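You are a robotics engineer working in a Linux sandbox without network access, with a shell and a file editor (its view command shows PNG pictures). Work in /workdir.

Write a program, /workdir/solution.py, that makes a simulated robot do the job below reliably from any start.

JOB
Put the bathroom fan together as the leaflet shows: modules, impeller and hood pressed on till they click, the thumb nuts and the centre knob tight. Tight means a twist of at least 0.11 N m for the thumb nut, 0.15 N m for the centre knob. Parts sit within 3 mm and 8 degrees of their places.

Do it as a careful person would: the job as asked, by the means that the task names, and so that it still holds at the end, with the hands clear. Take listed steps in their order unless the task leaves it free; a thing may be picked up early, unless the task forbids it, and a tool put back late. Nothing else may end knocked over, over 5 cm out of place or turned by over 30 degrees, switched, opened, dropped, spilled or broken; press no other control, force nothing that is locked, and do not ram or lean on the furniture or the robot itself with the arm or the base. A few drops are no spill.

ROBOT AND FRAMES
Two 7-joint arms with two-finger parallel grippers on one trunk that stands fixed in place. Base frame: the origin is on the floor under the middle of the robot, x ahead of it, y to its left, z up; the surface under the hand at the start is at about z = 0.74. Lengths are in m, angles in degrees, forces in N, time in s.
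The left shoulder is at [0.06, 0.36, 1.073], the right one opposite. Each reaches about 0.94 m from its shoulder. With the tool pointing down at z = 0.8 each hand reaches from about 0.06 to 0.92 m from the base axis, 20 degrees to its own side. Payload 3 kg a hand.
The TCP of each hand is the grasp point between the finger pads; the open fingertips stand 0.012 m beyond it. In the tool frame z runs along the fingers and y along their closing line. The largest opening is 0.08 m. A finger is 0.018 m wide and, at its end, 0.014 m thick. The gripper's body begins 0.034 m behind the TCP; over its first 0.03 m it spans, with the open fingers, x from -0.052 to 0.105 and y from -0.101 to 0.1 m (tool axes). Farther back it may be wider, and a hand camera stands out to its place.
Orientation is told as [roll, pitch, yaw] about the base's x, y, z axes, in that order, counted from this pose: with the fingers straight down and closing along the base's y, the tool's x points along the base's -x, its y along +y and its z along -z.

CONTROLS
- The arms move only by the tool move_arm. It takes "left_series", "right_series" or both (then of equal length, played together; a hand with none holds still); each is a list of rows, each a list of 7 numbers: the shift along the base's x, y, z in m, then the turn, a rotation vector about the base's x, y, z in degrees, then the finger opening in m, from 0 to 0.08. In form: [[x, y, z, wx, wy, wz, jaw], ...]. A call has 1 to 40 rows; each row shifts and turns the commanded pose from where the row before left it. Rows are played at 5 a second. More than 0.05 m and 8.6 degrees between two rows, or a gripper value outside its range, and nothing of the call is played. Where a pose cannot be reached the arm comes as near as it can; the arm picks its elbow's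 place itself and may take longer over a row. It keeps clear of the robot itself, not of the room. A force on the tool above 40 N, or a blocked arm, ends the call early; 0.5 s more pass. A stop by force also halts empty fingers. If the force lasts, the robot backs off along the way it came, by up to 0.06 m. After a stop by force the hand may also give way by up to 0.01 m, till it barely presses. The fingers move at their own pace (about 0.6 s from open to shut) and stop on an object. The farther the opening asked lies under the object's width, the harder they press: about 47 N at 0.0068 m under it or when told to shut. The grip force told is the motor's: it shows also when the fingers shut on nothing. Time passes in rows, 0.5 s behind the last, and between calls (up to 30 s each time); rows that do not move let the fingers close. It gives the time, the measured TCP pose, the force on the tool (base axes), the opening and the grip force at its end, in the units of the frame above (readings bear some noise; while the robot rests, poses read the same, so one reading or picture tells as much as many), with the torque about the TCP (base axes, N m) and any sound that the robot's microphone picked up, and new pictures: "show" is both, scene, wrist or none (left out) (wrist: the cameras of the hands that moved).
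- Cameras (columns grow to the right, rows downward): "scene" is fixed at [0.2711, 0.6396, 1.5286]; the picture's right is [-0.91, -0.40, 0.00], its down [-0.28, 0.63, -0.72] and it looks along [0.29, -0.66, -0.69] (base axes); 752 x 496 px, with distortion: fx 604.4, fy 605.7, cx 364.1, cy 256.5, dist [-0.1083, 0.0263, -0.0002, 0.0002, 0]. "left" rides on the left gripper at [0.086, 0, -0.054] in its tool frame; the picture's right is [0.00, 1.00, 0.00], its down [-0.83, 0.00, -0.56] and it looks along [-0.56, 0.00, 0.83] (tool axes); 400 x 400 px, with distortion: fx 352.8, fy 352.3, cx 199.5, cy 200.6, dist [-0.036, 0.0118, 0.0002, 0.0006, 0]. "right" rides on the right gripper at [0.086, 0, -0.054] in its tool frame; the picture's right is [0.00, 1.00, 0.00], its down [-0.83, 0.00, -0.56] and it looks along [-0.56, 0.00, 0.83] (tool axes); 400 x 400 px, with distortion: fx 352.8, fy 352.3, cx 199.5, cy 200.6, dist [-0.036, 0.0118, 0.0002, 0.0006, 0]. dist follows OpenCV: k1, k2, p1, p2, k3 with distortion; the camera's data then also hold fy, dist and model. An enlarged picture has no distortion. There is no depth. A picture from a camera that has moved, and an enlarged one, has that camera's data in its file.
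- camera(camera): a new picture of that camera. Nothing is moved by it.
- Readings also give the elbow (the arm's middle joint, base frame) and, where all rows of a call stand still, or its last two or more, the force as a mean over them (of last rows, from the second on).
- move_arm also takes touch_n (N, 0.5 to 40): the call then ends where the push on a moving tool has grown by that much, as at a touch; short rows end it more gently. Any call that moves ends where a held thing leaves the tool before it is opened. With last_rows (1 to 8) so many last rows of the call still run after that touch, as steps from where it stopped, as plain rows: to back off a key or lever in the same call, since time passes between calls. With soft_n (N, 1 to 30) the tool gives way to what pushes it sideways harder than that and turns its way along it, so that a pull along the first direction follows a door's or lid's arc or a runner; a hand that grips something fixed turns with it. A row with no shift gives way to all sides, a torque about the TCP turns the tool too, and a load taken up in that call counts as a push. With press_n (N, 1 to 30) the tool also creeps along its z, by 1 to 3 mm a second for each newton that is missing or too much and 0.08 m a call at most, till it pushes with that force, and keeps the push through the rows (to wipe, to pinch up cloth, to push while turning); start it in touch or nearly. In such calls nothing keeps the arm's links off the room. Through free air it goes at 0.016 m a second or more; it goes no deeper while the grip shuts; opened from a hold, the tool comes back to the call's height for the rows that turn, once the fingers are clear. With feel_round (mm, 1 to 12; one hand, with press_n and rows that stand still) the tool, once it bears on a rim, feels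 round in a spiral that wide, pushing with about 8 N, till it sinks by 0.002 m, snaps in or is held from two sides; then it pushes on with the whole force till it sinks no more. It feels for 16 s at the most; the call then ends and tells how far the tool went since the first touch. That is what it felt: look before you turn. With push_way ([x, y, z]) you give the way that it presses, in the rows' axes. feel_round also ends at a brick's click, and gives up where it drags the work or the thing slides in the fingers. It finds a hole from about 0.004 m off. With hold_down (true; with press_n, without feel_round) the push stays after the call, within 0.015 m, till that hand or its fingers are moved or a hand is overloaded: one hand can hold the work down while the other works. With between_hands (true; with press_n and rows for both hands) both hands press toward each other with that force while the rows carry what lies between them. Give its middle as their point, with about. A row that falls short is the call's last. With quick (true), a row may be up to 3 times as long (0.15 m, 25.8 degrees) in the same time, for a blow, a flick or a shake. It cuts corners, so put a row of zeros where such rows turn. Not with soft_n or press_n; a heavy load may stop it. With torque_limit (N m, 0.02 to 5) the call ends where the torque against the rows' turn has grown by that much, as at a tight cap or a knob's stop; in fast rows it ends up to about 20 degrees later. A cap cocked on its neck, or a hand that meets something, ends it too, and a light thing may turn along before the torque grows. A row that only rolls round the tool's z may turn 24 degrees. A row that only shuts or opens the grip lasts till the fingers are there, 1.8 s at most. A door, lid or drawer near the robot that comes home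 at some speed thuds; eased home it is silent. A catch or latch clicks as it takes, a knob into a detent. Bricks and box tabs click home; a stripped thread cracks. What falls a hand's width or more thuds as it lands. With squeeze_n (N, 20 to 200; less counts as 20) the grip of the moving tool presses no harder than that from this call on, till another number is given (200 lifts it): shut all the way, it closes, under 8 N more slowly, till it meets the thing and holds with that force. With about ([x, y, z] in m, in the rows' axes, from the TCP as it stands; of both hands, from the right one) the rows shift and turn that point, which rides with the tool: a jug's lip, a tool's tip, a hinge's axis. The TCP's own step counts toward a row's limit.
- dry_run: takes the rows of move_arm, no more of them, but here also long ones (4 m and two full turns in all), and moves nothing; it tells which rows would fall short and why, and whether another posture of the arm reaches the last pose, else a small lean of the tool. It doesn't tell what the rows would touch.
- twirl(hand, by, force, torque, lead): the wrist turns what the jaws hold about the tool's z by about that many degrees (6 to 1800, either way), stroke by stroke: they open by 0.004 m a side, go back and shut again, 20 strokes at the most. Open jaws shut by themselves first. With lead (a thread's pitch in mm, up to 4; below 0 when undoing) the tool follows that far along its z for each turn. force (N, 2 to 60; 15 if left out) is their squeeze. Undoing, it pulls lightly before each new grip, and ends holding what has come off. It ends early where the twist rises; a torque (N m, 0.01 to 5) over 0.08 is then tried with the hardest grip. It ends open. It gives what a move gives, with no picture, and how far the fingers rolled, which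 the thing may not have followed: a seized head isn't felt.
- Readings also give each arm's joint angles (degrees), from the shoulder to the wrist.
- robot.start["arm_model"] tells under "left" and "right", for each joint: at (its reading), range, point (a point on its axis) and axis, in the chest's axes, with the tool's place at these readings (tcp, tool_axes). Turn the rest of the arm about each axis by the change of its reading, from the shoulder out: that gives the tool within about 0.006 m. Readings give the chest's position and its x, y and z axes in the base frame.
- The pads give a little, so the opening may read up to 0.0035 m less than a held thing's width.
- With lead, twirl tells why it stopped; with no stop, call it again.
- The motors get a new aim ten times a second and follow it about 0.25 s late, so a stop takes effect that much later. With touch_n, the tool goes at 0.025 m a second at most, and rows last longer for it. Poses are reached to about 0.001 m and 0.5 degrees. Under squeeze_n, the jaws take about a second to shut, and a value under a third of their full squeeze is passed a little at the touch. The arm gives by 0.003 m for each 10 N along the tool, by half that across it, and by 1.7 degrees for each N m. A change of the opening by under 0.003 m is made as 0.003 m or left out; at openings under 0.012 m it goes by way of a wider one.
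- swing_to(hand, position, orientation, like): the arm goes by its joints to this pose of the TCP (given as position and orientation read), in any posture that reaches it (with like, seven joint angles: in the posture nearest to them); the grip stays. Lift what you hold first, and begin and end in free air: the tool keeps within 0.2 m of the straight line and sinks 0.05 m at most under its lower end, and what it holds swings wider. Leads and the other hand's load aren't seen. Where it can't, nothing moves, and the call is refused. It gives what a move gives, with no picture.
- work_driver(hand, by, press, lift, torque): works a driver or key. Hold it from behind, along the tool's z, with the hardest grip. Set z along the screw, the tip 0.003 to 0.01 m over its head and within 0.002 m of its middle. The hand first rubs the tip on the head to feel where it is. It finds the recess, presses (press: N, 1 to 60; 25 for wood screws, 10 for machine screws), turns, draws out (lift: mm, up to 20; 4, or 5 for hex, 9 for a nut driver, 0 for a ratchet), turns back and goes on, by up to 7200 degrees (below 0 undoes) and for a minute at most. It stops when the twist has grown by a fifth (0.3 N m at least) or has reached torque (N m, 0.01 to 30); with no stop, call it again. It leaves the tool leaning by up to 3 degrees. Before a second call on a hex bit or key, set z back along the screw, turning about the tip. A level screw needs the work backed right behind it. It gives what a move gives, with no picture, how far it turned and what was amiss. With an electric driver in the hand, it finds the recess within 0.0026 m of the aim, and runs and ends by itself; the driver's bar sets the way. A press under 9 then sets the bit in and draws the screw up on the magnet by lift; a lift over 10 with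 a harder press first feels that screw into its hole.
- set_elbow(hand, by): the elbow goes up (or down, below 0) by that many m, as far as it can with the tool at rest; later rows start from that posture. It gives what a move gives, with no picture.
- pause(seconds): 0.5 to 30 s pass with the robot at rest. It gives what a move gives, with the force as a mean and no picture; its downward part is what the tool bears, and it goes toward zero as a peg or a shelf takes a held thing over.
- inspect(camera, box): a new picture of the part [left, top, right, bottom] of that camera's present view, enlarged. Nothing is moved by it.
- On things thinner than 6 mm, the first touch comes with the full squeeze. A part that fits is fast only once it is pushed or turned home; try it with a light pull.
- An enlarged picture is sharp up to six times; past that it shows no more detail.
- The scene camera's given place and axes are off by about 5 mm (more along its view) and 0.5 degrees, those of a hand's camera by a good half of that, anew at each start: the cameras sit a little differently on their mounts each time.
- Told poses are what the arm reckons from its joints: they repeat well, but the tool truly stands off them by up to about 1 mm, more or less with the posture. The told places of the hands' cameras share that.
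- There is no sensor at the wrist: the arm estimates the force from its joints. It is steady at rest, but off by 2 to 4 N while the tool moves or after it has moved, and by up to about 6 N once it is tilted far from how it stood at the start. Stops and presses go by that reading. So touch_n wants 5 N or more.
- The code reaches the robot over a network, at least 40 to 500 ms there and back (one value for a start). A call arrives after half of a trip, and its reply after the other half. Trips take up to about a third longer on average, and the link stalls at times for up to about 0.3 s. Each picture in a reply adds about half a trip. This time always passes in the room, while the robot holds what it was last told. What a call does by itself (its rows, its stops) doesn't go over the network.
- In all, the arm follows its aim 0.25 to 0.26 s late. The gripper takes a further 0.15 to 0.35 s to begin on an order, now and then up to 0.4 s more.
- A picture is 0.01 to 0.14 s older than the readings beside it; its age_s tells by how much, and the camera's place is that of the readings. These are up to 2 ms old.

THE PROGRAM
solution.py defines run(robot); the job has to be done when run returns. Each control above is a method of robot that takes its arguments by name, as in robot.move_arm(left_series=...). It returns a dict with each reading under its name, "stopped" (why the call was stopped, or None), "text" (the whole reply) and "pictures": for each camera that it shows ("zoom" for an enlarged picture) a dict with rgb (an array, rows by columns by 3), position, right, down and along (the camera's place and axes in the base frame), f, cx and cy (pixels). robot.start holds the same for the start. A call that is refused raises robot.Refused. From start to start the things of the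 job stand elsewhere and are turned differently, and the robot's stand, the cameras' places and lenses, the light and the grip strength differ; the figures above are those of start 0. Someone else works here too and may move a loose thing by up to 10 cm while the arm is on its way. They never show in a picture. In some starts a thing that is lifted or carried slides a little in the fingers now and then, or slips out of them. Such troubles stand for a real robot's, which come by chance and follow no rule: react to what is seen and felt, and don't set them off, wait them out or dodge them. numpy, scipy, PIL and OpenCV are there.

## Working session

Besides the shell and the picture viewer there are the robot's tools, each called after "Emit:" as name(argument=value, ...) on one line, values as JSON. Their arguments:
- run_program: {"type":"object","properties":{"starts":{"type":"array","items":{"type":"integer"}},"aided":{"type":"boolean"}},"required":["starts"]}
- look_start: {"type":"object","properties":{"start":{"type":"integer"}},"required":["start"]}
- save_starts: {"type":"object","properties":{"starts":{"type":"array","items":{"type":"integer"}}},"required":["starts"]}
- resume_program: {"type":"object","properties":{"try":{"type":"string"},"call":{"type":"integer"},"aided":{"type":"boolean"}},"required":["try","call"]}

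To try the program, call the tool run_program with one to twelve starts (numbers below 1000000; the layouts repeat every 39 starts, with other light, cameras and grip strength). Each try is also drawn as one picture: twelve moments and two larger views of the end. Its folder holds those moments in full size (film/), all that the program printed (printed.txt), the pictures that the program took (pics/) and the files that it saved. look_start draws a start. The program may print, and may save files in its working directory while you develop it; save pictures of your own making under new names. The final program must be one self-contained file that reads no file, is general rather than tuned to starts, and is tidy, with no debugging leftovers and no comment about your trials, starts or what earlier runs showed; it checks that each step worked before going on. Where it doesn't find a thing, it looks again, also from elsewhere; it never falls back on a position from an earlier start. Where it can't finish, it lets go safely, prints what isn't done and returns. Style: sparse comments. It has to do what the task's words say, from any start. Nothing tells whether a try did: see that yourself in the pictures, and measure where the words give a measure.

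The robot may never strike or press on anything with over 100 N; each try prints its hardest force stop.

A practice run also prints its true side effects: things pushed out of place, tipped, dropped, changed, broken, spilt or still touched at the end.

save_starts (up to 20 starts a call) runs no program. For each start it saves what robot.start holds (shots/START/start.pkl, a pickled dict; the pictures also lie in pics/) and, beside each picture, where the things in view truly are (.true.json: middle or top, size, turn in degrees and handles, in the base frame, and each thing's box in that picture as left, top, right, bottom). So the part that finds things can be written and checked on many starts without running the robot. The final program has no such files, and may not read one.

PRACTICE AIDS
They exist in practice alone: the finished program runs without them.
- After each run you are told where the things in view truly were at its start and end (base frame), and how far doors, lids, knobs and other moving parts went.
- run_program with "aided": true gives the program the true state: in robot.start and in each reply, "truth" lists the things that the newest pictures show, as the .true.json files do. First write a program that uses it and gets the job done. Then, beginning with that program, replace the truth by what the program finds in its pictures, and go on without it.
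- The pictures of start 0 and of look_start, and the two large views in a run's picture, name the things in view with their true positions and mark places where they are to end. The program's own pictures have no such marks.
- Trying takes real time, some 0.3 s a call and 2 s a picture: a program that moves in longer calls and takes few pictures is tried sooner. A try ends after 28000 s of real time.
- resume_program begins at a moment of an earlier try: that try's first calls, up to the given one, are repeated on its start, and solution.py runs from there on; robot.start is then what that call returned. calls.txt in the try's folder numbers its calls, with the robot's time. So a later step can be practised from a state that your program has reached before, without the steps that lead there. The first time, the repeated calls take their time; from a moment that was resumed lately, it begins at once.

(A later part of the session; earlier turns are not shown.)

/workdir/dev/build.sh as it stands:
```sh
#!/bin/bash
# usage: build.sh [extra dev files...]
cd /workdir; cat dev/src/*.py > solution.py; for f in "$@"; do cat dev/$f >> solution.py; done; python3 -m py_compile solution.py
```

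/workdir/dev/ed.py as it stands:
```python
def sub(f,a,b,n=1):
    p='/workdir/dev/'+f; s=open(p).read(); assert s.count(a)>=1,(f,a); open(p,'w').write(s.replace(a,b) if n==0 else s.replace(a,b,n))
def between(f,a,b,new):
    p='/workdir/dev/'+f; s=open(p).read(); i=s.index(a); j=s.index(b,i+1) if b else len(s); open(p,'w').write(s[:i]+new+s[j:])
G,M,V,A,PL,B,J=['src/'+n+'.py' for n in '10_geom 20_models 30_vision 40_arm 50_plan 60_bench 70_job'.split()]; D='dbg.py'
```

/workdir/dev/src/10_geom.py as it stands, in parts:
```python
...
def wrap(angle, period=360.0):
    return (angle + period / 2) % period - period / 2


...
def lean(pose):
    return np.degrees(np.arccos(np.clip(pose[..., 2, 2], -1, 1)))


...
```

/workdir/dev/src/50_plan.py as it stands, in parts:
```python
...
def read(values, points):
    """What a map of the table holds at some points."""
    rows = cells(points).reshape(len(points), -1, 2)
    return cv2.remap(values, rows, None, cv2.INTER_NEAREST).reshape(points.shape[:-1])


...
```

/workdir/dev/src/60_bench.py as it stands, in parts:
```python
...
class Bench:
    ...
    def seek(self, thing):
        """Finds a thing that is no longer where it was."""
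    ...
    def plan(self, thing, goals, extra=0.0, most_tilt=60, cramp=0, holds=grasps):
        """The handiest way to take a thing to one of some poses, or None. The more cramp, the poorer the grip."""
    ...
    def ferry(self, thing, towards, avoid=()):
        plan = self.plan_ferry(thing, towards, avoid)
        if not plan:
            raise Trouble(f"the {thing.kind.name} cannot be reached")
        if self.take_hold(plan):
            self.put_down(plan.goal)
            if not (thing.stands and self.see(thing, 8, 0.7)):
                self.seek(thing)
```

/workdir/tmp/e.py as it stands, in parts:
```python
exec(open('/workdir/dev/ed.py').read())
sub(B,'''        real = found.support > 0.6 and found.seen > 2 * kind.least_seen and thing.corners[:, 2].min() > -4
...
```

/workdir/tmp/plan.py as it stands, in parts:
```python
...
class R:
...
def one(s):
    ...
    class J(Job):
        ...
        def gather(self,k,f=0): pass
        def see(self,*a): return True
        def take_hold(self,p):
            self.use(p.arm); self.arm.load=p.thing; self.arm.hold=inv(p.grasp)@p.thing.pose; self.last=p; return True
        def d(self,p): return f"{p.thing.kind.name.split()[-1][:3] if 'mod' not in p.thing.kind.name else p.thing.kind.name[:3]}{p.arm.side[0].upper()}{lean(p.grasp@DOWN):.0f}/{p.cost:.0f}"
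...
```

```bash
cd /workdir; python3 - <<'E'
exec(open('/workdir/dev/ed.py').read())
sub(B,"            if not (thing.stands and self.see(thing, 8, 0.7)):\n","            if abs(wrap(lean(thing.pose), 90)) > 2 or not self.see(thing, 8, 0.7):\n")
sub('tmp/plan.py',"        def see(self,*a): return True\n","        def see(self,*a): return True\n        def seek(self,t): log.append('SEEK')\n")
E
dev/build.sh; timeout 560 python3 tmp/plan.py 7 10 11 13 15 16 17 20 22 23 24 33 35 36 38
```

```text
[902.71  90.9    0.  ] yaw 173.00 lean 0.00 -> [640. 160.   0.] yaw -60.00 lean 0.00
[717.8   62.45  11.  ] yaw -69.00 lean 90.00 -> [634.56  80.58  11.  ] yaw -54.00 lean 90.00
[634.56  80.58  11.  ] yaw -54.00 lean 90.00 -> [620.  70.   0.] yaw -45.00 lean 0.00
[681.63 286.99  11.  ] yaw -2.00 lean 90.00 -> [620.  70.   0.] yaw -45.00 lean 0.00
[839.86 170.98  11.  ] yaw -161.00 lean 90.00 -> [565.86  82.98  11.  ] yaw -161.00 lean 90.00
[565.86  82.98  11.  ] yaw -161.00 lean 90.00 -> [560. 100.   0.] yaw 120.00 lean 0.00
[729.79  83.74  11.  ] yaw 107.00 lean 90.00 -> [542.79  94.74  11.  ] yaw 107.00 lean 90.00
[542.79  94.74  11.  ] yaw 107.00 lean 90.00 -> [560. 100.   0.] yaw 120.00 lean 0.00
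[701.69 -84.    11.  ] yaw 179.00 lean 90.00 -> [ 698.73 -125.74   11.  ] yaw -151.00 lean 90.00
[ 698.73 -125.74   11.  ] yaw -151.00 lean 90.00 -> [ 690. -110.    0.] yaw 15.00 lean 0.00
[781.   234.41  11.  ] yaw -150.00 lean 90.00 -> [530. 130.   0.] yaw -105.00 lean 0.00
[558.01 267.37  11.  ] yaw 92.00 lean 90.00 -> [552.01 149.37  11.  ] yaw 92.00 lean 90.00
[552.01 149.37  11.  ] yaw 92.00 lean 90.00 -> [570. 150.   0.] yaw 150.00 lean 0.00
[625.81 388.58  11.  ] yaw -41.00 lean 90.00 -> [570. 150.   0.] yaw -75.00 lean 0.00
[603.  20.   0.] yaw -55.00 lean 0.00 -> [480. 180.   0.] yaw -45.00 lean 0.00
[568. -84.   0.] yaw -112.00 lean 0.00 -> [480.  90.   0.] yaw -135.00 lean 0.00
[660.18  99.78  11.  ] yaw 9.00 lean 90.00 -> [526.45 156.8   11.  ] yaw -21.00 lean 90.00
[526.45 156.8   11.  ] yaw -21.00 lean 90.00 -> [520. 140.   0.] yaw -120.00 lean 0.00
[768.38 252.96  11.  ] yaw -132.00 lean 90.00 -> [730. 260.   0.] yaw 180.00 lean 0.00
[534.74 211.96  11.  ] yaw 4.00 lean 90.00 -> [403.82 267.89  11.  ] yaw 64.00 lean 90.00
[403.82 267.89  11.  ] yaw 64.00 lean 90.00 -> [420. 260.   0.] yaw -135.00 lean 0.00
[423.9  147.88  11.  ] yaw -84.00 lean 90.00 -> [420. 230.   0.] yaw -120.00 lean 0.00
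[848.87 202.73  11.  ] yaw 10.00 lean 90.00 -> [546.31 217.61  11.  ] yaw -65.00 lean 90.00
[546.31 217.61  11.  ] yaw -65.00 lean 90.00 -> [530. 210.   0.] yaw -120.00 lean 0.00
[601.46 392.26  11.  ] yaw 32.00 lean 90.00 -> [620. 380.   0.] yaw 45.00 lean 0.00
[777.43  48.97  11.  ] yaw 113.00 lean 90.00 -> [593.43 162.97  11.  ] yaw 113.00 lean 90.00
[593.43 162.97  11.  ] yaw 113.00 lean 90.00 -> [610. 170.   0.] yaw -60.00 lean 0.00
[478.13 240.19  11.  ] yaw 83.00 lean 90.00 -> [530. 270.   0.] yaw -105.00 lean 0.00
[657.  66.   0.] yaw -95.00 lean 0.00 -> [720. 340.   0.] yaw -75.00 lean 0.00
[614. -14.   0.] yaw -164.00 lean 0.00 -> [760. 280.   0.] yaw -135.00 lean 0.00
[829.84 454.28  11.  ] yaw 47.00 lean 90.00 -> [752.28 343.16  11.  ] yaw -43.00 lean 90.00
[752.28 343.16  11.  ] yaw -43.00 lean 90.00 -> [740. 330.   0.] yaw 180.00 lean 0.00
[703.74 187.54  11.  ] yaw 58.00 lean 90.00 -> [ 592.01 -139.37   11.  ] yaw 88.00 lean 90.00
[ 592.01 -139.37   11.  ] yaw 88.00 lean 90.00 -> [ 610. -140.    0.] yaw 60.00 lean 0.00
[720.03  96.98   0.  ] yaw -94.00 lean 0.00 -> [ 550. -230.    0.] yaw -90.00 lean 0.00
[874.  33.   0.] yaw 51.00 lean 0.00 -> [630. 130.   0.] yaw 105.00 lean 0.00
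[622.39 367.31  11.  ] yaw 25.00 lean 90.00 -> [676.87 357.73  11.  ] yaw 10.00 lean 90.00
[676.87 357.73  11.  ] yaw 10.00 lean 90.00 -> [680. 340.   0.] yaw -30.00 lean 0.00
[627.01 229.37  11.  ] yaw 92.00 lean 90.00 -> [550. 130.   0.] yaw 135.00 lean 0.00
[469.99 250.63  11.  ] yaw -88.00 lean 90.00 -> [450.63 132.01  11.  ] yaw -178.00 lean 90.00
[450.63 132.01  11.  ] yaw -178.00 lean 90.00 -> [450. 150.   0.] yaw -165.00 lean 0.00
[575.3  221.04  11.  ] yaw -106.00 lean 90.00 -> [510. 150.   0.] yaw -150.00 lean 0.00
[460.69 -11.61  11.  ] yaw 115.00 lean 90.00 -> [438.43 -17.93  11.  ] yaw 175.00 lean 90.00
[438.43 -17.93  11.  ] yaw 175.00 lean 90.00 -> [440.   0.   0.] yaw 180.00 lean 0.00
[645.57 123.67  11.  ] yaw 11.00 lean 90.00 -> [666.18 177.89  11.  ] yaw -64.00 lean 90.00
[666.18 177.89  11.  ] yaw -64.00 lean 90.00 -> [650. 170.   0.] yaw -45.00 lean 0.00
[534.67  45.01  11.  ] yaw 141.00 lean 90.00 -> [550.  60.   0.] yaw 135.00 lean 0.00
[671.98  22.14  11.  ] yaw 109.00 lean 90.00 -> [562.98  64.14  11.  ] yaw 109.00 lean 90.00
[562.98  64.14  11.  ] yaw 109.00 lean 90.00 -> [580.  70.   0.] yaw 135.00 lean 0.00
[649.79 497.43  11.  ] yaw -130.00 lean 90.00 -> [430. 210.   0.] yaw -150.00 lean 0.00
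[474.54 376.95  11.  ] yaw -103.00 lean 90.00 -> [460.63 282.01  11.  ] yaw -178.00 lean 90.00
[460.63 282.01  11.  ] yaw -178.00 lean 90.00 -> [460. 300.   0.] yaw -150.00 lean 0.00
[ 514. -152.    0.] yaw -159.00 lean 0.00 -> [ 470. -260.    0.] yaw -165.00 lean 0.00
[711.21 180.26  11.  ] yaw -73.00 lean 90.00 -> [605.26  79.54  11.  ] yaw -58.00 lean 90.00
[605.26  79.54  11.  ] yaw -58.00 lean 90.00 -> [590.  70.   0.] yaw -60.00 lean 0.00
[479.    90.41  11.  ] yaw 150.00 lean 90.00 -> [490.  80.   0.] yaw 150.00 lean 0.00
7 16s [busL0/14] [nutL0/47] SLIDE[-110   40]15 [humL15/57] [humL33/105] [timL0/88] [timR33/133] impL15/32
10 11s [motL5/70] SLIDE[-40  50]2 [nutL40/102] [humL0/40] [humL33/105] [timL33/120]
11 9s SLIDE[-30  30]1 [motL46/211] [humL0/61] [humL33/123] [timL33/134] impL15/25 matR26/45
13 9s SLIDE[-60  10]0 [humL15/66] [humL33/103] [timL0/48] [timL33/103]
15 9s SLIDE[-20  50]0 [humR0/49] [humR33/111] [timL33/122]
16 7s SLIDE[-20  50]0 [humL0/67] [humL33/125] [timL33/139]
17 10s SLIDE[-50  30]2 [humL0/42] [humL33/101] [timL33/106]
20 10s SLIDE[-20  10]0 [humL0/38] [humL33/101] [timL0/41] [timL33/104]
22 15s [busL0/12] [busL0/20] SLIDE[-60  60]0 [humL0/45] [humL33/105] [timL33/106]
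23 9s SLIDE[-10  30]0 [humL0/64] [humL33/123] [timR33/137]
24 11s SLIDE[-30  30]1 motR15/34 [humL33/103] [timR0/43] [timL33/106]
33 7s [humL33/119] [timL5/42] [timL33/102]
35 5s SLIDE[-80  20]0 [humL15/102] [humL33/133] [timL52/110]
36 6s SLIDE[-60  30]0 nutR20/44 [humL10/107] [humL33/148] [timL33/120]
38 12s [busR0/9] SLIDE[-60  50]1 [humL0/59] [humL33/132] [timL33/109]Traceback (most recent call last):
  File "<stdin>", line 3, in <module>
  File "<string>", line 2, in sub
FileNotFoundError: [Errno 2] No such file or directory: '/workdir/dev/tmp/plan.py'
```

```bash
cd /workdir; dev/build.sh dbg.py; cat dev/resume.sh; cat tmp/tries.py
```

```text
#!/bin/bash
# usage: resume.sh run call [extra files]  -> builds a solution that continues from the saved state
cd /workdir; r=$1; c=$2; shift 2; dev/build.sh dbg.py "$@"
python3 - <<P >> solution.py
import base64,zlib
b=base64.b64encode(zlib.compress(open('runs/$r/state_$c.pkl','rb').read())).decode()
print(f"""
import base64,zlib
def _survey(job):
    _load(job,pickle.loads(zlib.decompress(base64.b64decode('{b}')))); _ST['n']=$c
Job.survey=_survey
_inst=Job.install
Job.install=lambda s,t: None if t.done else _inst(s,t)
""")
P
import glob,re,sys,collections
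runs=sys.argv[1:]
T=collections.defaultdict(list)
for r in runs:
  for f in sorted(glob.glob(f'/workdir/runs/{r}_start*/log.txt')):
    s=f.split('start')[1].split('/')[0]; kind=None; n=0; on=False
    for l in open(f):
        if 'take_hold True' in l: gap=float(re.search(r'gap (\S+)',l)[1])
        m=re.search(r'========\s*(.*)',l)
        if m: kind=m[1].strip()
        m=re.search(r' insert ([lr])\[.*t(\d+)',l)
        if m: n=0; on=True; tag=m[1]+m[2]
        if on and ' feel ' in l: n+=1
        if on and (' press ' in l or '!! insert' in l):
            on=False
            if n: T[kind].append((s,n if ' press ' in l else -n,gap,tag))
for k,v in T.items():
    print(k,len(v),'first',sum(x[1]==1 for x in v),' '.join(f"{s}:{n}({g},{t})" if k=='rubber bush' else f"{s}:{n}" for s,n,g,t in v if n!=1 or k=='rubber bush'))
```

Emit:
run_program(starts=[124,127,128,130,139,143,144,147,149,151,153,155], aided=true)

```text
start 124: the program ran to its end; ended at 1615 s after 621 calls; force stops 0; side effects: none; picture: runs/047_start124/film.png
truly, at the start (base frame, m): fan back plate middle [0.806, -0.04, 0.758], turned 70.0 degrees; rubber bush middle [0.657, 0.066, 0.745], turned -95.0 degrees; rubber bush middle [0.596, 0.222, 0.745], turned 46.0 degrees; rubber bush middle [0.695, 0.254, 0.745], turned 29.0 degrees; fan motor middle [0.826, 0.18, 0.769], turned 13.0 degrees; capacitor middle [0.646, 0.147, 0.757], turned 120.0 degrees; filter mat middle [0.744, -0.536, 0.748], turned -103.0 degrees; front disc middle [0.671, -0.268, 0.748], turned -90.0 degrees; thumb nut middle [0.614, -0.014, 0.746], turned -164.0 degrees; thumb nut middle [0.642, 0.222, 0.746], turned -81.0 degrees; thumb nut middle [0.655, -0.117, 0.746], turned -9.0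 degrees; impeller middle [0.899, 0.336, 0.753], turned 64.0 degrees; timer module middle [0.719, 0.178, 0.751], turned 58.0 degrees; humidity module middle [0.843, 0.442, 0.751], turned 47.0 degrees; fan hood middle [0.856, -0.312, 0.801], turned 180.0 degrees; centre knob middle [0.582, -0.424, 0.749], turned -106.0 degrees
truly, at the end (base frame, m): fan back plate middle [0.667, 0.002, 0.758], turned 66.0 degrees; rubber bush middle [0.673, -0.052, 0.755], turned 71.0 degrees; rubber bush middle [0.712, 0.034, 0.755], turned 57.0 degrees; rubber bush middle [0.618, 0.024, 0.755], turned 80.0 degrees; fan motor middle [0.679, 0.01, 0.777], turned -54.0 degrees; capacitor middle [0.723, -0.023, 0.761], turned 140.0 degrees; front disc middle [0.668, 0.002, 0.848], turned -82.0 degrees; thumb nut middle [0.617, 0.024, 0.769], turned -102.0 degrees; impeller middle [0.668, 0.002, 0.801], turned 10.0 degrees; timer module middle [0.594, -0.024, 0.763], turned 66.0 degrees; humidity module middle [0.637, 0.073, 0.763], turned 66.0 degrees; fan hood middle [0.667, 0.002, 0.805], turned -114.0 degrees; centre knob middle [0.667, 0.002, 0.865], turned -73.0 degrees
the fan is together

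start 127: the program ran to its end; ended at 2090 s after 696 calls; force stops 0; side effects: none; picture: runs/047_start127/film.png
truly, at the start (base frame, m): fan back plate middle [0.725, -0.086, 0.758], turned 99.0 degrees; rubber bush middle [0.814, 0.101, 0.745], turned 102.0 degrees; rubber bush middle [0.597, 0.217, 0.745], turned 154.0 degrees; fan motor middle [0.734, 0.096, 0.769], turned -94.0 degrees; capacitor middle [0.536, -0.01, 0.757], turned 15.0 degrees; filter mat middle [0.853, -0.535, 0.748], turned 122.0 degrees; front disc middle [0.586, -0.398, 0.748], turned 0.0 degrees; thumb nut middle [0.83, 0.17, 0.746], turned 49.0 degrees; thumb nut middle [0.874, 0.033, 0.746], turned 51.0 degrees; thumb nut middle [0.587, 0.173, 0.746], turned -40.0 degrees; impeller middle [0.831, 0.288, 0.753], turned 160.0 degrees; timer module middle [0.645, 0.23, 0.751], turned 92.0 degrees; fan hood middle [0.789, -0.305, 0.801], turned -92.0 degrees; centre knob middle [0.662, -0.591, 0.749], turned 68.0 degrees
truly, at the end (base frame, m): fan back plate middle [0.681, -0.053, 0.758], turned 97.0 degrees; rubber bush middle [0.703, -0.003, 0.755], turned 59.0 degrees; rubber bush middle [0.714, -0.097, 0.755], turned -46.0 degrees; fan motor middle [0.687, -0.041, 0.777], turned -23.0 degrees; filter mat middle [0.681, -0.053, 0.83], turned -157.0 degrees; front disc middle [0.681, -0.054, 0.848], turned 22.0 degrees; thumb nut middle [0.715, -0.097, 0.769], turned -5.0 degrees; thumb nut middle [0.703, -0.002, 0.769], turned 17.0 degrees; thumb nut middle [0.627, -0.06, 0.769], turned -17.0 degrees; impeller middle [0.681, -0.054, 0.801], turned 136.0 degrees; timer module middle [0.631, -0.113, 0.763], turned -83.0 degrees; fan hood middle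 [0.681, -0.053, 0.805], turned -83.0 degrees; centre knob middle [0.681, -0.053, 0.865], turned 98.0 degrees
the left hand was stopped: out of reach
the fan is together

start 128: the program ran to its end; ended at 2077 s after 739 calls; force stops 0; side effects: none; picture: runs/047_start128/film.png
truly, at the start (base frame, m): fan back plate middle [0.67, -0.15, 0.758], turned 93.0 degrees; rubber bush middle [0.614, 0.128, 0.745], turned -36.0 degrees; rubber bush middle [0.662, 0.201, 0.745], turned -58.0 degrees; rubber bush middle [0.689, 0.123, 0.745], turned 73.0 degrees; fan motor middle [0.901, 0.077, 0.769], turned 173.0 degrees; capacitor middle [0.686, -0.007, 0.757], turned 12.0 degrees; filter mat middle [0.879, -0.593, 0.748], turned -10.0 degrees; front disc middle [0.646, -0.396, 0.748], turned -180.0 degrees; thumb nut middle [0.804, -0.163, 0.746], turned 0.0 degrees; thumb nut middle [0.681, 0.349, 0.746], turned 148.0 degrees; thumb nut middle [0.809, -0.119, 0.746], turned -145.0 degrees; impeller middle [0.853, 0.206, 0.753], turned 101.0 degrees; timer module middle [0.681, 0.269, 0.751], turned -2.0 degrees; humidity module middle [0.701, 0.056, 0.751], turned -69.0 degrees; fan hood middle [0.828, -0.403, 0.801], turned -93.0 degrees; centre knob middle [0.659, -0.571, 0.749], turned 112.0 degrees
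truly, at the end (base frame, m): fan back plate middle [0.644, -0.142, 0.758], turned 91.0 degrees; rubber bush middle [0.589, -0.142, 0.755], turned -139.0 degrees; rubber bush middle [0.671, -0.094, 0.755], turned -12.0 degrees; rubber bush middle [0.672, -0.189, 0.755], turned 38.0 degrees; fan motor middle [0.652, -0.153, 0.777], turned -149.0 degrees; capacitor middle [0.705, -0.142, 0.761], turned -19.0 degrees; front disc middle [0.644, -0.143, 0.848], turned -172.0 degrees; thumb nut middle [0.589, -0.143, 0.769], turned 140.0 degrees; impeller middle [0.645, -0.141, 0.801], turned 26.0 degrees; timer module middle [0.588, -0.196, 0.763], turned -90.0 degrees; humidity module middle [0.587, -0.09, 0.763], turned -90.0 degrees; fan hood middle [0.644, -0.142, 0.805], turned -89.0 degrees; centre knob middle [0.644, -0.142, 0.865], turned 133.0 degrees
the fingers did not close on the front disc
the fan is together

start 130: the program ran to its end; ended at 2033 s after 756 calls; force stops 0; side effects: none; picture: runs/047_start130/film.png
truly, at the start (base frame, m): fan back plate middle [0.66, -0.1, 0.758], turned -90.0 degrees; rubber bush middle [0.504, 0.091, 0.745], turned -112.0 degrees; rubber bush middle [0.622, 0.051, 0.745], turned -59.0 degrees; rubber bush middle [0.695, 0.028, 0.745], turned 88.0 degrees; fan motor middle [0.619, 0.362, 0.769], turned -124.0 degrees; capacitor middle [0.773, 0.187, 0.757], turned 144.0 degrees; filter mat middle [0.733, -0.491, 0.748], turned -88.0 degrees; front disc middle [0.547, -0.448, 0.748], turned -90.0 degrees; thumb nut middle [0.488, -0.106, 0.746], turned -2.0 degrees; thumb nut middle [0.497, 0.177, 0.746], turned -86.0 degrees; thumb nut middle [0.609, 0.148, 0.746], turned 169.0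 degrees; impeller middle [0.844, 0.297, 0.753], turned -170.0 degrees; timer module middle [0.747, 0.089, 0.751], turned 107.0 degrees; humidity module middle [0.834, 0.187, 0.751], turned -161.0 degrees; fan hood middle [0.742, -0.313, 0.801], turned -85.0 degrees; centre knob middle [0.864, -0.51, 0.749], turned 35.0 degrees
truly, at the end (base frame, m): fan back plate middle [0.586, -0.096, 0.758], turned -92.0 degrees; rubber bush middle [0.557, -0.143, 0.755], turned 140.0 degrees; rubber bush middle [0.641, -0.098, 0.755], turned 171.0 degrees; rubber bush middle [0.56, -0.049, 0.755], turned 7.0 degrees; capacitor middle [0.526, -0.094, 0.761], turned 140.0 degrees; filter mat middle [0.587, -0.097, 0.83], turned -61.0 degrees; front disc middle [0.587, -0.097, 0.848], turned -62.0 degrees; thumb nut middle [0.557, -0.143, 0.769], turned 177.0 degrees; thumb nut middle [0.641, -0.098, 0.769], turned -151.0 degrees; impeller middle [0.587, -0.096, 0.801], turned 111.0 degrees; timer module middle [0.645, -0.045, 0.763], turned 88.0 degrees; humidity module middle [0.641, -0.151, 0.763], turned 88.0 degrees; fan hood middle [0.586, -0.096, 0.805], turned -92.0 degrees; centre knob middle [0.586, -0.096, 0.865], turned 90.0 degrees
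the left hand was stopped: stopped in row 7 (left hand): the held thing left the tool; the commanded pose is now the measured one
the left hand was stopped: stopped in row 9 (left hand): the held thing left the tool; the commanded pose is now the measured one
cannot make the fan out
the fan is together

start 139: the program ran to its end; ended at 2148 s after 884 calls; force stops 0; side effects: none; picture: runs/047_start139/film.png
truly, at the start (base frame, m): fan back plate middle [0.702, -0.106, 0.758], turned -88.0 degrees; rubber bush middle [0.603, 0.02, 0.745], turned -55.0 degrees; rubber bush middle [0.568, -0.084, 0.745], turned -112.0 degrees; rubber bush middle [0.682, 0.22, 0.745], turned 117.0 degrees; fan motor middle [0.778, 0.073, 0.769], turned 97.0 degrees; capacitor middle [0.548, -0.167, 0.757], turned 33.0 degrees; filter mat middle [0.749, -0.501, 0.748], turned 2.0 degrees; front disc middle [0.563, -0.295, 0.748], turned -88.0 degrees; thumb nut middle [0.554, 0.129, 0.746], turned 162.0 degrees; thumb nut middle [0.733, 0.168, 0.746], turned 75.0 degrees; thumb nut middle [0.558, 0.074, 0.746], turned -117.0 degrees; impeller middle [0.508, 0.353, 0.753], turned -19.0 degrees; timer module middle [0.755, 0.265, 0.751], turned -132.0 degrees; humidity module middle [0.663, 0.082, 0.751], turned 9.0 degrees; fan hood middle [0.748, -0.315, 0.801], turned -87.0 degrees; centre knob middle [0.596, -0.428, 0.749], turned -142.0 degrees
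truly, at the end (base frame, m): fan back plate middle [0.656, -0.064, 0.758], turned -92.0 degrees; rubber bush middle [0.626, -0.111, 0.755], turned 68.0 degrees; rubber bush middle [0.71, -0.066, 0.755], turned 172.0 degrees; fan motor middle [0.649, -0.051, 0.777], turned 28.0 degrees; filter mat middle [0.656, -0.064, 0.83], turned -2.0 degrees; front disc middle [0.655, -0.064, 0.848], turned -58.0 degrees; thumb nut middle [0.627, -0.111, 0.769], turned 127.0 degrees; thumb nut middle [0.711, -0.066, 0.769], turned 85.0 degrees; thumb nut middle [0.63, -0.015, 0.769], turned -147.0 degrees; impeller middle [0.656, -0.063, 0.801], turned -52.0 degrees; timer module middle [0.715, -0.013, 0.763], turned -92.0 degrees; humidity module middle [0.711, -0.119, 0.763], turned -91.0 degrees; fan hood middle [0.656, -0.064, 0.805], turned -92.0 degrees; centre knob middle [0.656, -0.064, 0.865], turned -108.0 degrees
the left hand was stopped: stopped in row 5 (left hand): the held thing left the tool; the commanded pose is now the measured one
the hood does not go on
the right hand was stopped: stopped in row 9 (right hand): the held thing left the tool; the commanded pose is now the measured one
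the right hand was stopped: stopped in row 5 (right hand): the held thing left the tool; the commanded pose is now the measured one
the fan is together

start 143: the program ran to its end; ended at 1181 s after 431 calls; force stops 0; side effects: none; picture: runs/047_start143/film.png
truly, at the start (base frame, m): fan back plate middle [0.63, -0.105, 0.758], turned -91.0 degrees; rubber bush middle [0.713, 0.361, 0.745], turned -126.0 degrees; rubber bush middle [0.554, 0.026, 0.745], turned -63.0 degrees; rubber bush middle [0.45, -0.024, 0.745], turned -171.0 degrees; fan motor middle [0.832, 0.288, 0.769], turned -137.0 degrees; capacitor middle [0.492, 0.011, 0.757], turned 32.0 degrees; filter mat middle [0.734, -0.582, 0.748], turned 64.0 degrees; front disc middle [0.547, -0.318, 0.748], turned -88.0 degrees; thumb nut middle [0.493, -0.18, 0.746], turned -25.0 degrees; thumb nut middle [0.489, -0.12, 0.746], turned 67.0 degrees; thumb nut middle [0.673, 0.257, 0.746], turned 88.0 degrees; impeller middle [0.575, 0.181, 0.753], turned 119.0 degrees; timer module middle [0.478, 0.286, 0.751], turned -98.0 degrees; humidity module middle [0.729, 0.098, 0.751], turned -98.0 degrees; fan hood middle [0.729, -0.33, 0.801], turned -92.0 degrees; centre knob middle [0.499, -0.475, 0.749], turned 25.0 degrees
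truly, at the end (base frame, m): fan back plate middle [0.6, -0.097, 0.758], turned -93.0 degrees; rubber bush middle [0.575, -0.047, 0.755], turned -92.0 degrees; rubber bush middle [0.57, -0.143, 0.755], turned -147.0 degrees; rubber bush middle [0.655, -0.1, 0.755], turned 53.0 degrees; fan motor middle [0.593, -0.109, 0.777], turned 147.0 degrees; capacitor middle [0.492, 0.011, 0.757], turned 32.0 degrees; filter mat middle [0.734, -0.582, 0.748], turned 64.0 degrees; front disc middle [0.547, -0.318, 0.748], turned -88.0 degrees; thumb nut middle [0.575, -0.048, 0.769], turned -32.0 degrees; thumb nut middle [0.57, -0.143, 0.769], turned 125.0 degrees; thumb nut middle [0.655, -0.1, 0.769], turned 91.0 degrees; impeller middle [0.575, 0.181, 0.753], turned 119.0 degrees; timer module middle [0.478, 0.286, 0.751], turned -98.0 degrees; humidity module middle [0.654, -0.153, 0.763], turned 87.0 degrees; fan hood middle [0.742, -0.407, 0.801], turned -90.0 degrees; centre knob middle [0.499, -0.475, 0.749], turned 25.0 degrees
the left hand was stopped: out of reach
the left hand was stopped: out of reach
the left hand was stopped: out of reach
the left hand was stopped: out of reach
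the left hand was stopped: out of reach
the left hand was stopped: out of reach
the left hand was stopped: out of reach
the left hand was stopped: out of reach
giving up
not done: timer module, capacitor, impeller, hood, filter mat, front disc, centre knob

start 144: the program ran to its end; ended at 1833 s after 589 calls; force stops 0; side effects: none; picture: runs/047_start144/film.png
truly, at the start (base frame, m): fan back plate middle [0.684, -0.025, 0.758], turned 82.0 degrees; rubber bush middle [0.589, 0.115, 0.745], turned 147.0 degrees; rubber bush middle [0.569, 0.294, 0.745], turned -56.0 degrees; rubber bush middle [0.537, 0.23, 0.745], turned -9.0 degrees; fan motor middle [0.671, 0.163, 0.769], turned -88.0 degrees; capacitor middle [0.755, 0.321, 0.757], turned 75.0 degrees; filter mat middle [0.613, -0.495, 0.748], turned -72.0 degrees; front disc middle [0.501, -0.291, 0.748], turned -91.0 degrees; thumb nut middle [0.478, 0.023, 0.746], turned -63.0 degrees; thumb nut middle [0.524, -0.038, 0.746], turned 144.0 degrees; thumb nut middle [0.647, 0.43, 0.746], turned -138.0 degrees; impeller middle [0.652, 0.31, 0.753], turned 1.0 degrees; timer module middle [0.778, 0.23, 0.751], turned -44.0 degrees; humidity module middle [0.502, 0.166, 0.751], turned 54.0 degrees; fan hood middle [0.685, -0.248, 0.801], turned -90.0 degrees; centre knob middle [0.451, -0.51, 0.749], turned 32.0 degrees
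truly, at the end (base frame, m): fan back plate middle [0.705, 0.029, 0.758], turned 79.0 degrees; rubber bush middle [0.741, 0.071, 0.755], turned 128.0 degrees; fan motor middle [0.709, 0.015, 0.777], turned -161.0 degrees; capacitor middle [0.765, 0.018, 0.761], turned 78.0 degrees; filter mat middle [0.705, 0.029, 0.83], turned -37.0 degrees; front disc middle [0.705, 0.028, 0.848], turned -87.0 degrees; impeller middle [0.705, 0.028, 0.801], turned -11.0 degrees; timer module middle [0.639, -0.012, 0.763], turned 79.0 degrees; fan hood middle [0.705, 0.029, 0.805], turned -101.0 degrees; centre knob middle [0.705, 0.029, 0.865], turned 59.0 degrees
the fan is together

start 147: the program ran to its end; ended at 1829 s after 593 calls; force stops 0; side effects: none; picture: runs/047_start147/film.png
truly, at the start (base frame, m): fan back plate middle [0.744, -0.053, 0.758], turned -175.0 degrees; rubber bush middle [0.705, 0.256, 0.745], turned -79.0 degrees; rubber bush middle [0.588, 0.285, 0.745], turned 20.0 degrees; rubber bush middle [0.649, 0.206, 0.745], turned 35.0 degrees; fan motor middle [0.773, 0.154, 0.769], turned 81.0 degrees; capacitor middle [0.865, 0.188, 0.757], turned 177.0 degrees; filter mat middle [0.786, -0.475, 0.748], turned -11.0 degrees; front disc middle [0.596, -0.294, 0.748], turned -95.0 degrees; thumb nut middle [0.593, 0.091, 0.746], turned 165.0 degrees; thumb nut middle [0.67, 0.1, 0.746], turned -23.0 degrees; thumb nut middle [0.756, 0.364, 0.746], turned 57.0 degrees; impeller middle [0.878, 0.315, 0.753], turned 173.0 degrees; timer module middle [0.601, 0.144, 0.751], turned 117.0 degrees; humidity module middle [0.626, 0.423, 0.751], turned -139.0 degrees; fan hood middle [0.79, -0.284, 0.801], turned -83.0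 degrees; centre knob middle [0.589, -0.535, 0.749], turned -74.0 degrees
truly, at the end (base frame, m): fan back plate middle [0.65, -0.012, 0.758], turned -180.0 degrees; rubber bush middle [0.603, 0.015, 0.755], turned -49.0 degrees; rubber bush middle [0.698, 0.016, 0.755], turned 67.0 degrees; rubber bush middle [0.651, -0.067, 0.755], turned 81.0 degrees; fan motor middle [0.638, -0.005, 0.777], turned 60.0 degrees; capacitor middle [0.65, 0.049, 0.761], turned 131.0 degrees; filter mat middle [0.65, -0.012, 0.83], turned 19.0 degrees; front disc middle [0.65, -0.012, 0.848], turned -100.0 degrees; thumb nut middle [0.651, -0.067, 0.769], turned 135.0 degrees; thumb nut middle [0.698, 0.016, 0.769], turned -57.0 degrees; thumb nut middle [0.603, 0.015, 0.769], turned 30.0 degrees; impeller middle [0.651, -0.012, 0.801], turned 113.0 degrees; timer module middle [0.704, -0.069, 0.763], turned -180.0 degrees; fan hood middle [0.65, -0.012, 0.805], turned -90.0 degrees; centre knob middle [0.65, -0.012, 0.865], turned -66.0 degrees
the right hand was stopped: stopped in row 5 (right hand): the held thing left the tool; the commanded pose is now the measured one
the fan is together

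start 149: the program ran to its end; ended at 1649 s after 663 calls; force stops 2, the hardest at 40 N; side effects: none; picture: runs/047_start149/film.png
truly, at the start (base frame, m): fan back plate middle [0.714, -0.013, 0.758], turned -91.0 degrees; rubber bush middle [0.876, -0.036, 0.745], turned 97.0 degrees; rubber bush middle [0.526, -0.072, 0.745], turned 151.0 degrees; rubber bush middle [0.628, 0.111, 0.745], turned 18.0 degrees; fan motor middle [0.808, 0.185, 0.769], turned 38.0 degrees; capacitor middle [0.543, 0.034, 0.757], turned 86.0 degrees; filter mat middle [0.8, -0.502, 0.748], turned 177.0 degrees; front disc middle [0.575, -0.218, 0.748], turned 179.0 degrees; thumb nut middle [0.57, 0.099, 0.746], turned 120.0 degrees; thumb nut middle [0.686, 0.24, 0.746], turned 99.0 degrees; thumb nut middle [0.893, 0.354, 0.746], turned 152.0 degrees; impeller middle [0.785, 0.362, 0.753], turned 83.0 degrees; timer module middle [0.633, 0.358, 0.751], turned -5.0 degrees; humidity module middle [0.587, 0.293, 0.751], turned -34.0 degrees; fan hood middle [0.78, -0.273, 0.801], turned -90.0 degrees; centre knob middle [0.587, -0.345, 0.749], turned -113.0 degrees
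truly, at the end (base frame, m): fan back plate middle [0.688, -0.022, 0.758], turned -94.0 degrees; rubber bush middle [0.743, -0.025, 0.755], turned 114.0 degrees; fan motor middle [0.682, -0.009, 0.777], turned 26.0 degrees; capacitor middle [0.627, -0.018, 0.761], turned 112.0 degrees; front disc middle [0.688, -0.022, 0.848], turned -170.0 degrees; thumb nut middle [0.664, 0.028, 0.769], turned 95.0 degrees; thumb nut middle [0.743, -0.025, 0.769], turned 81.0 degrees; thumb nut middle [0.657, -0.067, 0.769], turned 45.0 degrees; impeller middle [0.688, -0.021, 0.801], turned 64.0 degrees; timer module middle [0.748, 0.027, 0.763], turned -94.0 degrees; humidity module middle [0.741, -0.079, 0.763], turned -94.0 degrees; fan hood middle [0.688, -0.022, 0.805], turned -93.0 degrees; centre knob middle [0.688, -0.022, 0.865], turned -110.0 degrees
the right hand was stopped: stopped in row 3 (right hand): the force on the tool passed its limit at 40 N (the readings are from after the stop); the commanded pose is now the measured one
the right hand was stopped: stopped in row 40 (right hand): the force on the tool passed its limit at 40 N (the readings are from after the stop); the commanded pose is now the measured one
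the fan is together

start 151: the program ran to its end; ended at 1897 s after 598 calls; force stops 0; side effects: none; picture: runs/047_start151/film.png
truly, at the start (base frame, m): fan back plate middle [0.771, -0.052, 0.758], turned -93.0 degrees; rubber bush middle [0.588, -0.091, 0.745], turned 113.0 degrees; rubber bush middle [0.566, 0.1, 0.745], turned 63.0 degrees; rubber bush middle [0.609, -0.131, 0.745], turned 135.0 degrees; fan motor middle [0.795, 0.182, 0.769], turned 145.0 degrees; capacitor middle [0.524, 0.208, 0.757], turned -131.0 degrees; filter mat middle [0.906, -0.489, 0.748], turned -109.0 degrees; front disc middle [0.601, -0.271, 0.748], turned -93.0 degrees; thumb nut middle [0.687, 0.272, 0.746], turned 144.0 degrees; thumb nut middle [0.597, 0.163, 0.746], turned -110.0 degrees; impeller middle [0.821, 0.394, 0.753], turned -20.0 degrees; timer module middle [0.627, 0.103, 0.751], turned 131.0 degrees; humidity module middle [0.599, -0.036, 0.751], turned -16.0 degrees; fan hood middle [0.81, -0.293, 0.801], turned -92.0 degrees; centre knob middle [0.543, -0.432, 0.749], turned 102.0 degrees
truly, at the end (base frame, m): fan back plate middle [0.654, 0.027, 0.758], turned -95.0 degrees; fan motor middle [0.646, 0.016, 0.777], turned 145.0 degrees; front disc middle [0.654, 0.026, 0.848], turned -79.0 degrees; thumb nut middle [0.709, 0.022, 0.769], turned 141.0 degrees; thumb nut middle [0.631, 0.077, 0.769], turned -134.0 degrees; impeller middle [0.654, 0.027, 0.801], turned -32.0 degrees; timer module middle [0.715, 0.075, 0.763], turned 85.0 degrees; humidity module middle [0.707, -0.031, 0.763], turned 85.0 degrees; fan hood middle [0.654, 0.027, 0.805], turned -95.0 degrees; centre knob middle [0.654, 0.027, 0.865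], turned 118.0 degrees
the right hand was stopped: stopped in row 5 (right hand): the held thing left the tool; the commanded pose is now the measured one
the fan is together

start 153: the program ran to its end; ended at 1692 s after 613 calls; force stops 0; side effects: none; picture: runs/047_start153/film.png
truly, at the start (base frame, m): fan back plate middle [0.66, -0.05, 0.758], turned -90.0 degrees; rubber bush middle [0.609, 0.341, 0.745], turned 23.0 degrees; rubber bush middle [0.562, 0.148, 0.745], turned 112.0 degrees; rubber bush middle [0.627, 0.454, 0.745], turned -124.0 degrees; fan motor middle [0.741, 0.173, 0.769], turned 19.0 degrees; capacitor middle [0.498, 0.168, 0.757], turned 88.0 degrees; filter mat middle [0.784, -0.476, 0.748], turned 36.0 degrees; front disc middle [0.542, -0.265, 0.748], turned 156.0 degrees; thumb nut middle [0.51, 0.099, 0.746], turned 55.0 degrees; thumb nut middle [0.792, -0.105, 0.746], turned 95.0 degrees; thumb nut middle [0.571, 0.263, 0.746], turned -66.0 degrees; impeller middle [0.759, 0.418, 0.753], turned -138.0 degrees; timer module middle [0.496, 0.238, 0.751], turned 83.0 degrees; humidity module middle [0.794, 0.056, 0.751], turned 113.0 degrees; fan hood middle [0.758, -0.247, 0.801], turned -91.0 degrees; centre knob middle [0.498, -0.39, 0.749], turned -88.0 degrees
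truly, at the end (base frame, m): fan back plate middle [0.576, -0.033, 0.758], turned -93.0 degrees; rubber bush middle [0.546, -0.079, 0.755], turned 32.0 degrees; fan motor middle [0.57, -0.02, 0.777], turned 27.0 degrees; filter mat middle [0.575, -0.033, 0.83], turned 63.0 degrees; front disc middle [0.575, -0.033, 0.848], turned 169.0 degrees; impeller middle [0.576, -0.033, 0.801], turned -175.0 degrees; humidity module middle [0.63, -0.089, 0.763], turned -93.0 degrees; fan hood middle [0.576, -0.033, 0.805], turned -93.0 degrees; centre knob middle [0.576, -0.033, 0.865], turned -70.0 degrees
the fan is together

start 155: the program ran to its end; ended at 1613 s after 586 calls; force stops 0; side effects: none; picture: runs/047_start155/film.png
truly, at the start (base frame, m): fan back plate middle [0.664, -0.153, 0.758], turned -92.0 degrees; rubber bush middle [0.468, -0.078, 0.745], turned -164.0 degrees; rubber bush middle [0.514, -0.152, 0.745], turned -159.0 degrees; rubber bush middle [0.638, 0.017, 0.745], turned -87.0 degrees; fan motor middle [0.736, 0.036, 0.769], turned 80.0 degrees; capacitor middle [0.571, 0.158, 0.757], turned 59.0 degrees; filter mat middle [0.736, -0.628, 0.748], turned -55.0 degrees; front disc middle [0.534, -0.401, 0.748], turned -81.0 degrees; thumb nut middle [0.628, 0.077, 0.746], turned -180.0 degrees; thumb nut middle [0.516, 0.046, 0.746], turned -126.0 degrees; thumb nut middle [0.546, 0.276, 0.746], turned -24.0 degrees; impeller middle [0.819, 0.211, 0.753], turned -94.0 degrees; timer module middle [0.488, 0.106, 0.751], turned 150.0 degrees; humidity module middle [0.694, 0.175, 0.751], turned -73.0 degrees; fan hood middle [0.73, -0.378, 0.801], turned -88.0 degrees; centre knob middle [0.595, -0.546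, 0.749], turned -2.0 degrees
truly, at the end (base frame, m): fan back plate middle [0.6, -0.114, 0.758], turned -96.0 degrees; rubber bush middle [0.568, -0.159, 0.755], turned -164.0 degrees; fan motor middle [0.595, -0.102, 0.777], turned 24.0 degrees; capacitor middle [0.54, -0.108, 0.761], turned 68.0 degrees; front disc middle [0.601, -0.115, 0.848], turned -57.0 degrees; thumb nut middle [0.578, -0.064, 0.769], turned 166.0 degrees; thumb nut middle [0.655, -0.12, 0.769], turned 173.0 degrees; impeller middle [0.601, -0.114, 0.801], turned -130.0 degrees; timer module middle [0.662, -0.068, 0.763], turned 84.0 degrees; humidity module middle [0.651, -0.173, 0.763], turned -96.0 degrees; fan hood middle [0.6, -0.114, 0.805], turned -96.0 degrees; centre knob middle [0.6, -0.114, 0.865], turned 28.0 degrees
the fan is together
```

```bash
cd /workdir; grep -n "timer" runs/047_start143/log.txt | head -3; awk '/======== timer/{p=1} p' runs/047_start143/log.txt | cut -c1-230 | head -60
```

```text
15:  56.7 #33   identify timer module 0.69/105 [495.6 282.7  11. ] y-97 l90 err[-0.3 -1.3 -0. ] tilt90
256:1048.9 #390  install ======== timer module
257:1048.9 #390   ferry timer module [495.6 282.7  11. ] y-97 l90
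1048.9 #390  install ======== timer module
1048.9 #390   ferry timer module [495.6 282.7  11. ] y-97 l90
1048.9 #390    take_hold timer module l[464.5 286.3  19. ] y-187 t52 cost 172
1060.1 #392       > ['left hand out of reach, approached as far as the arm can: row 27 (row 27: joint 5 at its end (1 is at the shoulder); short by 0.00']
1060.9 #393       > ['left hand out of reach, approached as far as the arm can: row 1 (row 1: joint 5 at its end (1 is at the shoulder); short by 0.007 ']
1060.9 #393     !! take_hold the left hand was stopped: out of reach
1060.9 #393    !! ferry the left hand was stopped: out of reach
1060.9 #393   !! install the left hand was stopped: out of reach
1060.9 #393  recover RECOVER
1069.3 #396  install ======== timer module
1069.3 #396   ferry timer module [495.6 282.7  11. ] y-97 l90
1069.3 #396    take_hold timer module l[464.5 286.3  19. ] y-187 t52 cost 209
1075.9 #397       > ['left hand out of reach, approached as far as the arm can: row 27 (row 27: joint 5 at its end (1 is at the shoulder); short by 0.00']
1076.7 #398       > ['left hand out of reach, approached as far as the arm can: row 1 (row 1: joint 5 at its end (1 is at the shoulder); short by 0.006 ']
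1076.7 #398     !! take_hold the left hand was stopped: out of reach
1076.7 #398    !! ferry the left hand was stopped: out of reach
1076.7 #398   !! install the left hand was stopped: out of reach
1076.7 #398  recover RECOVER
1086.4 #401  install ======== timer module
1086.4 #401   ferry timer module [495.6 282.7  11. ] y-97 l90
1086.4 #401    take_hold timer module l[464.5 286.3  19. ] y-187 t52 cost 249
1092.7 #402       > ['left hand out of reach, approached as far as the arm can: row 27 (row 27: joint 5 at its end (1 is at the shoulder); short by 0.00']
1098.8 #403     !! take_hold the left hand was stopped: out of reach
1098.8 #403    !! ferry the left hand was stopped: out of reach
1098.8 #403   !! install the left hand was stopped: out of reach
1098.8 #403  recover RECOVER
1102.9 #406  install ======== timer module
1102.9 #406   ferry timer module [495.6 282.7  11. ] y-97 l90
1102.9 #406    take_hold timer module l[464.5 286.3  19. ] y-187 t52 cost 289
1109.5 #407       > ['left hand out of reach, approached as far as the arm can: row 27 (row 27: joint 5 at its end (1 is at the shoulder); short by 0.00']
1110.3 #408       > ['left hand out of reach, approached as far as the arm can: row 1 (row 1: joint 5 at its end (1 is at the shoulder); short by 0.007 ']
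1110.3 #408     !! take_hold the left hand was stopped: out of reach
1110.3 #408    !! ferry the left hand was stopped: out of reach
1110.3 #408   !! install the left hand was stopped: out of reach
1110.3 #408  recover RECOVER
1118.3 #411  install ======== timer module
1118.3 #411   ferry timer module [495.6 282.7  11. ] y-97 l90
1118.3 #411    take_hold timer module l[464.5 286.3  19. ] y-187 t52 cost 329
1124.8 #412       > ['left hand out of reach, approached as far as the arm can: row 27 (row 27: joint 5 at its end (1 is at the shoulder); short by 0.00']
1125.6 #413       > ['left hand out of reach, approached as far as the arm can: row 1 (row 1: joint 5 at its end (1 is at the shoulder); short by 0.007 ']
1125.6 #413     !! take_hold the left hand was stopped: out of reach
1125.6 #413    !! ferry the left hand was stopped: out of reach
1125.6 #413   !! install the left hand was stopped: out of reach
1125.6 #413  recover RECOVER
1133.9 #416  install ======== timer module
1133.9 #416   ferry timer module [495.6 282.7  11. ] y-97 l90
1133.9 #416    take_hold timer module l[464.5 286.3  19. ] y-187 t52 cost 369
1140.5 #417       > ['left hand out of reach, approached as far as the arm can: row 27 (row 27: joint 5 at its end (1 is at the shoulder); short by 0.00']
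1141.3 #418       > ['left hand out of reach, approached as far as the arm can: row 1 (row 1: joint 5 at its end (1 is at the shoulder); short by 0.005 ']
1141.3 #418     !! take_hold the left hand was stopped: out of reach
1141.3 #418    !! ferry the left hand was stopped: out of reach
1141.3 #418   !! install the left hand was stopped: out of reach
1141.3 #418  recover RECOVER
1149.5 #421  install ======== timer module
1149.5 #421   ferry timer module [495.6 282.7  11. ] y-97 l90
1149.5 #421    take_hold timer module l[464.5 286.3  19. ] y-187 t52 cost 409
1156.0 #422       > ['left hand out of reach, approached as far as the arm can: row 27 (row 27: joint 5 at its end (1 is at the shoulder); short by 0.00']
1156.8 #423       > ['left hand out of reach, approached as far as the arm can: row 1 (row 1: joint 5 at its end (1 is at the shoulder); short by 0.006 ']
1156.8 #423     !! take_hold the left hand was stopped: out of reach
1156.8 #423    !! ferry the left hand was stopped: out of reach
```

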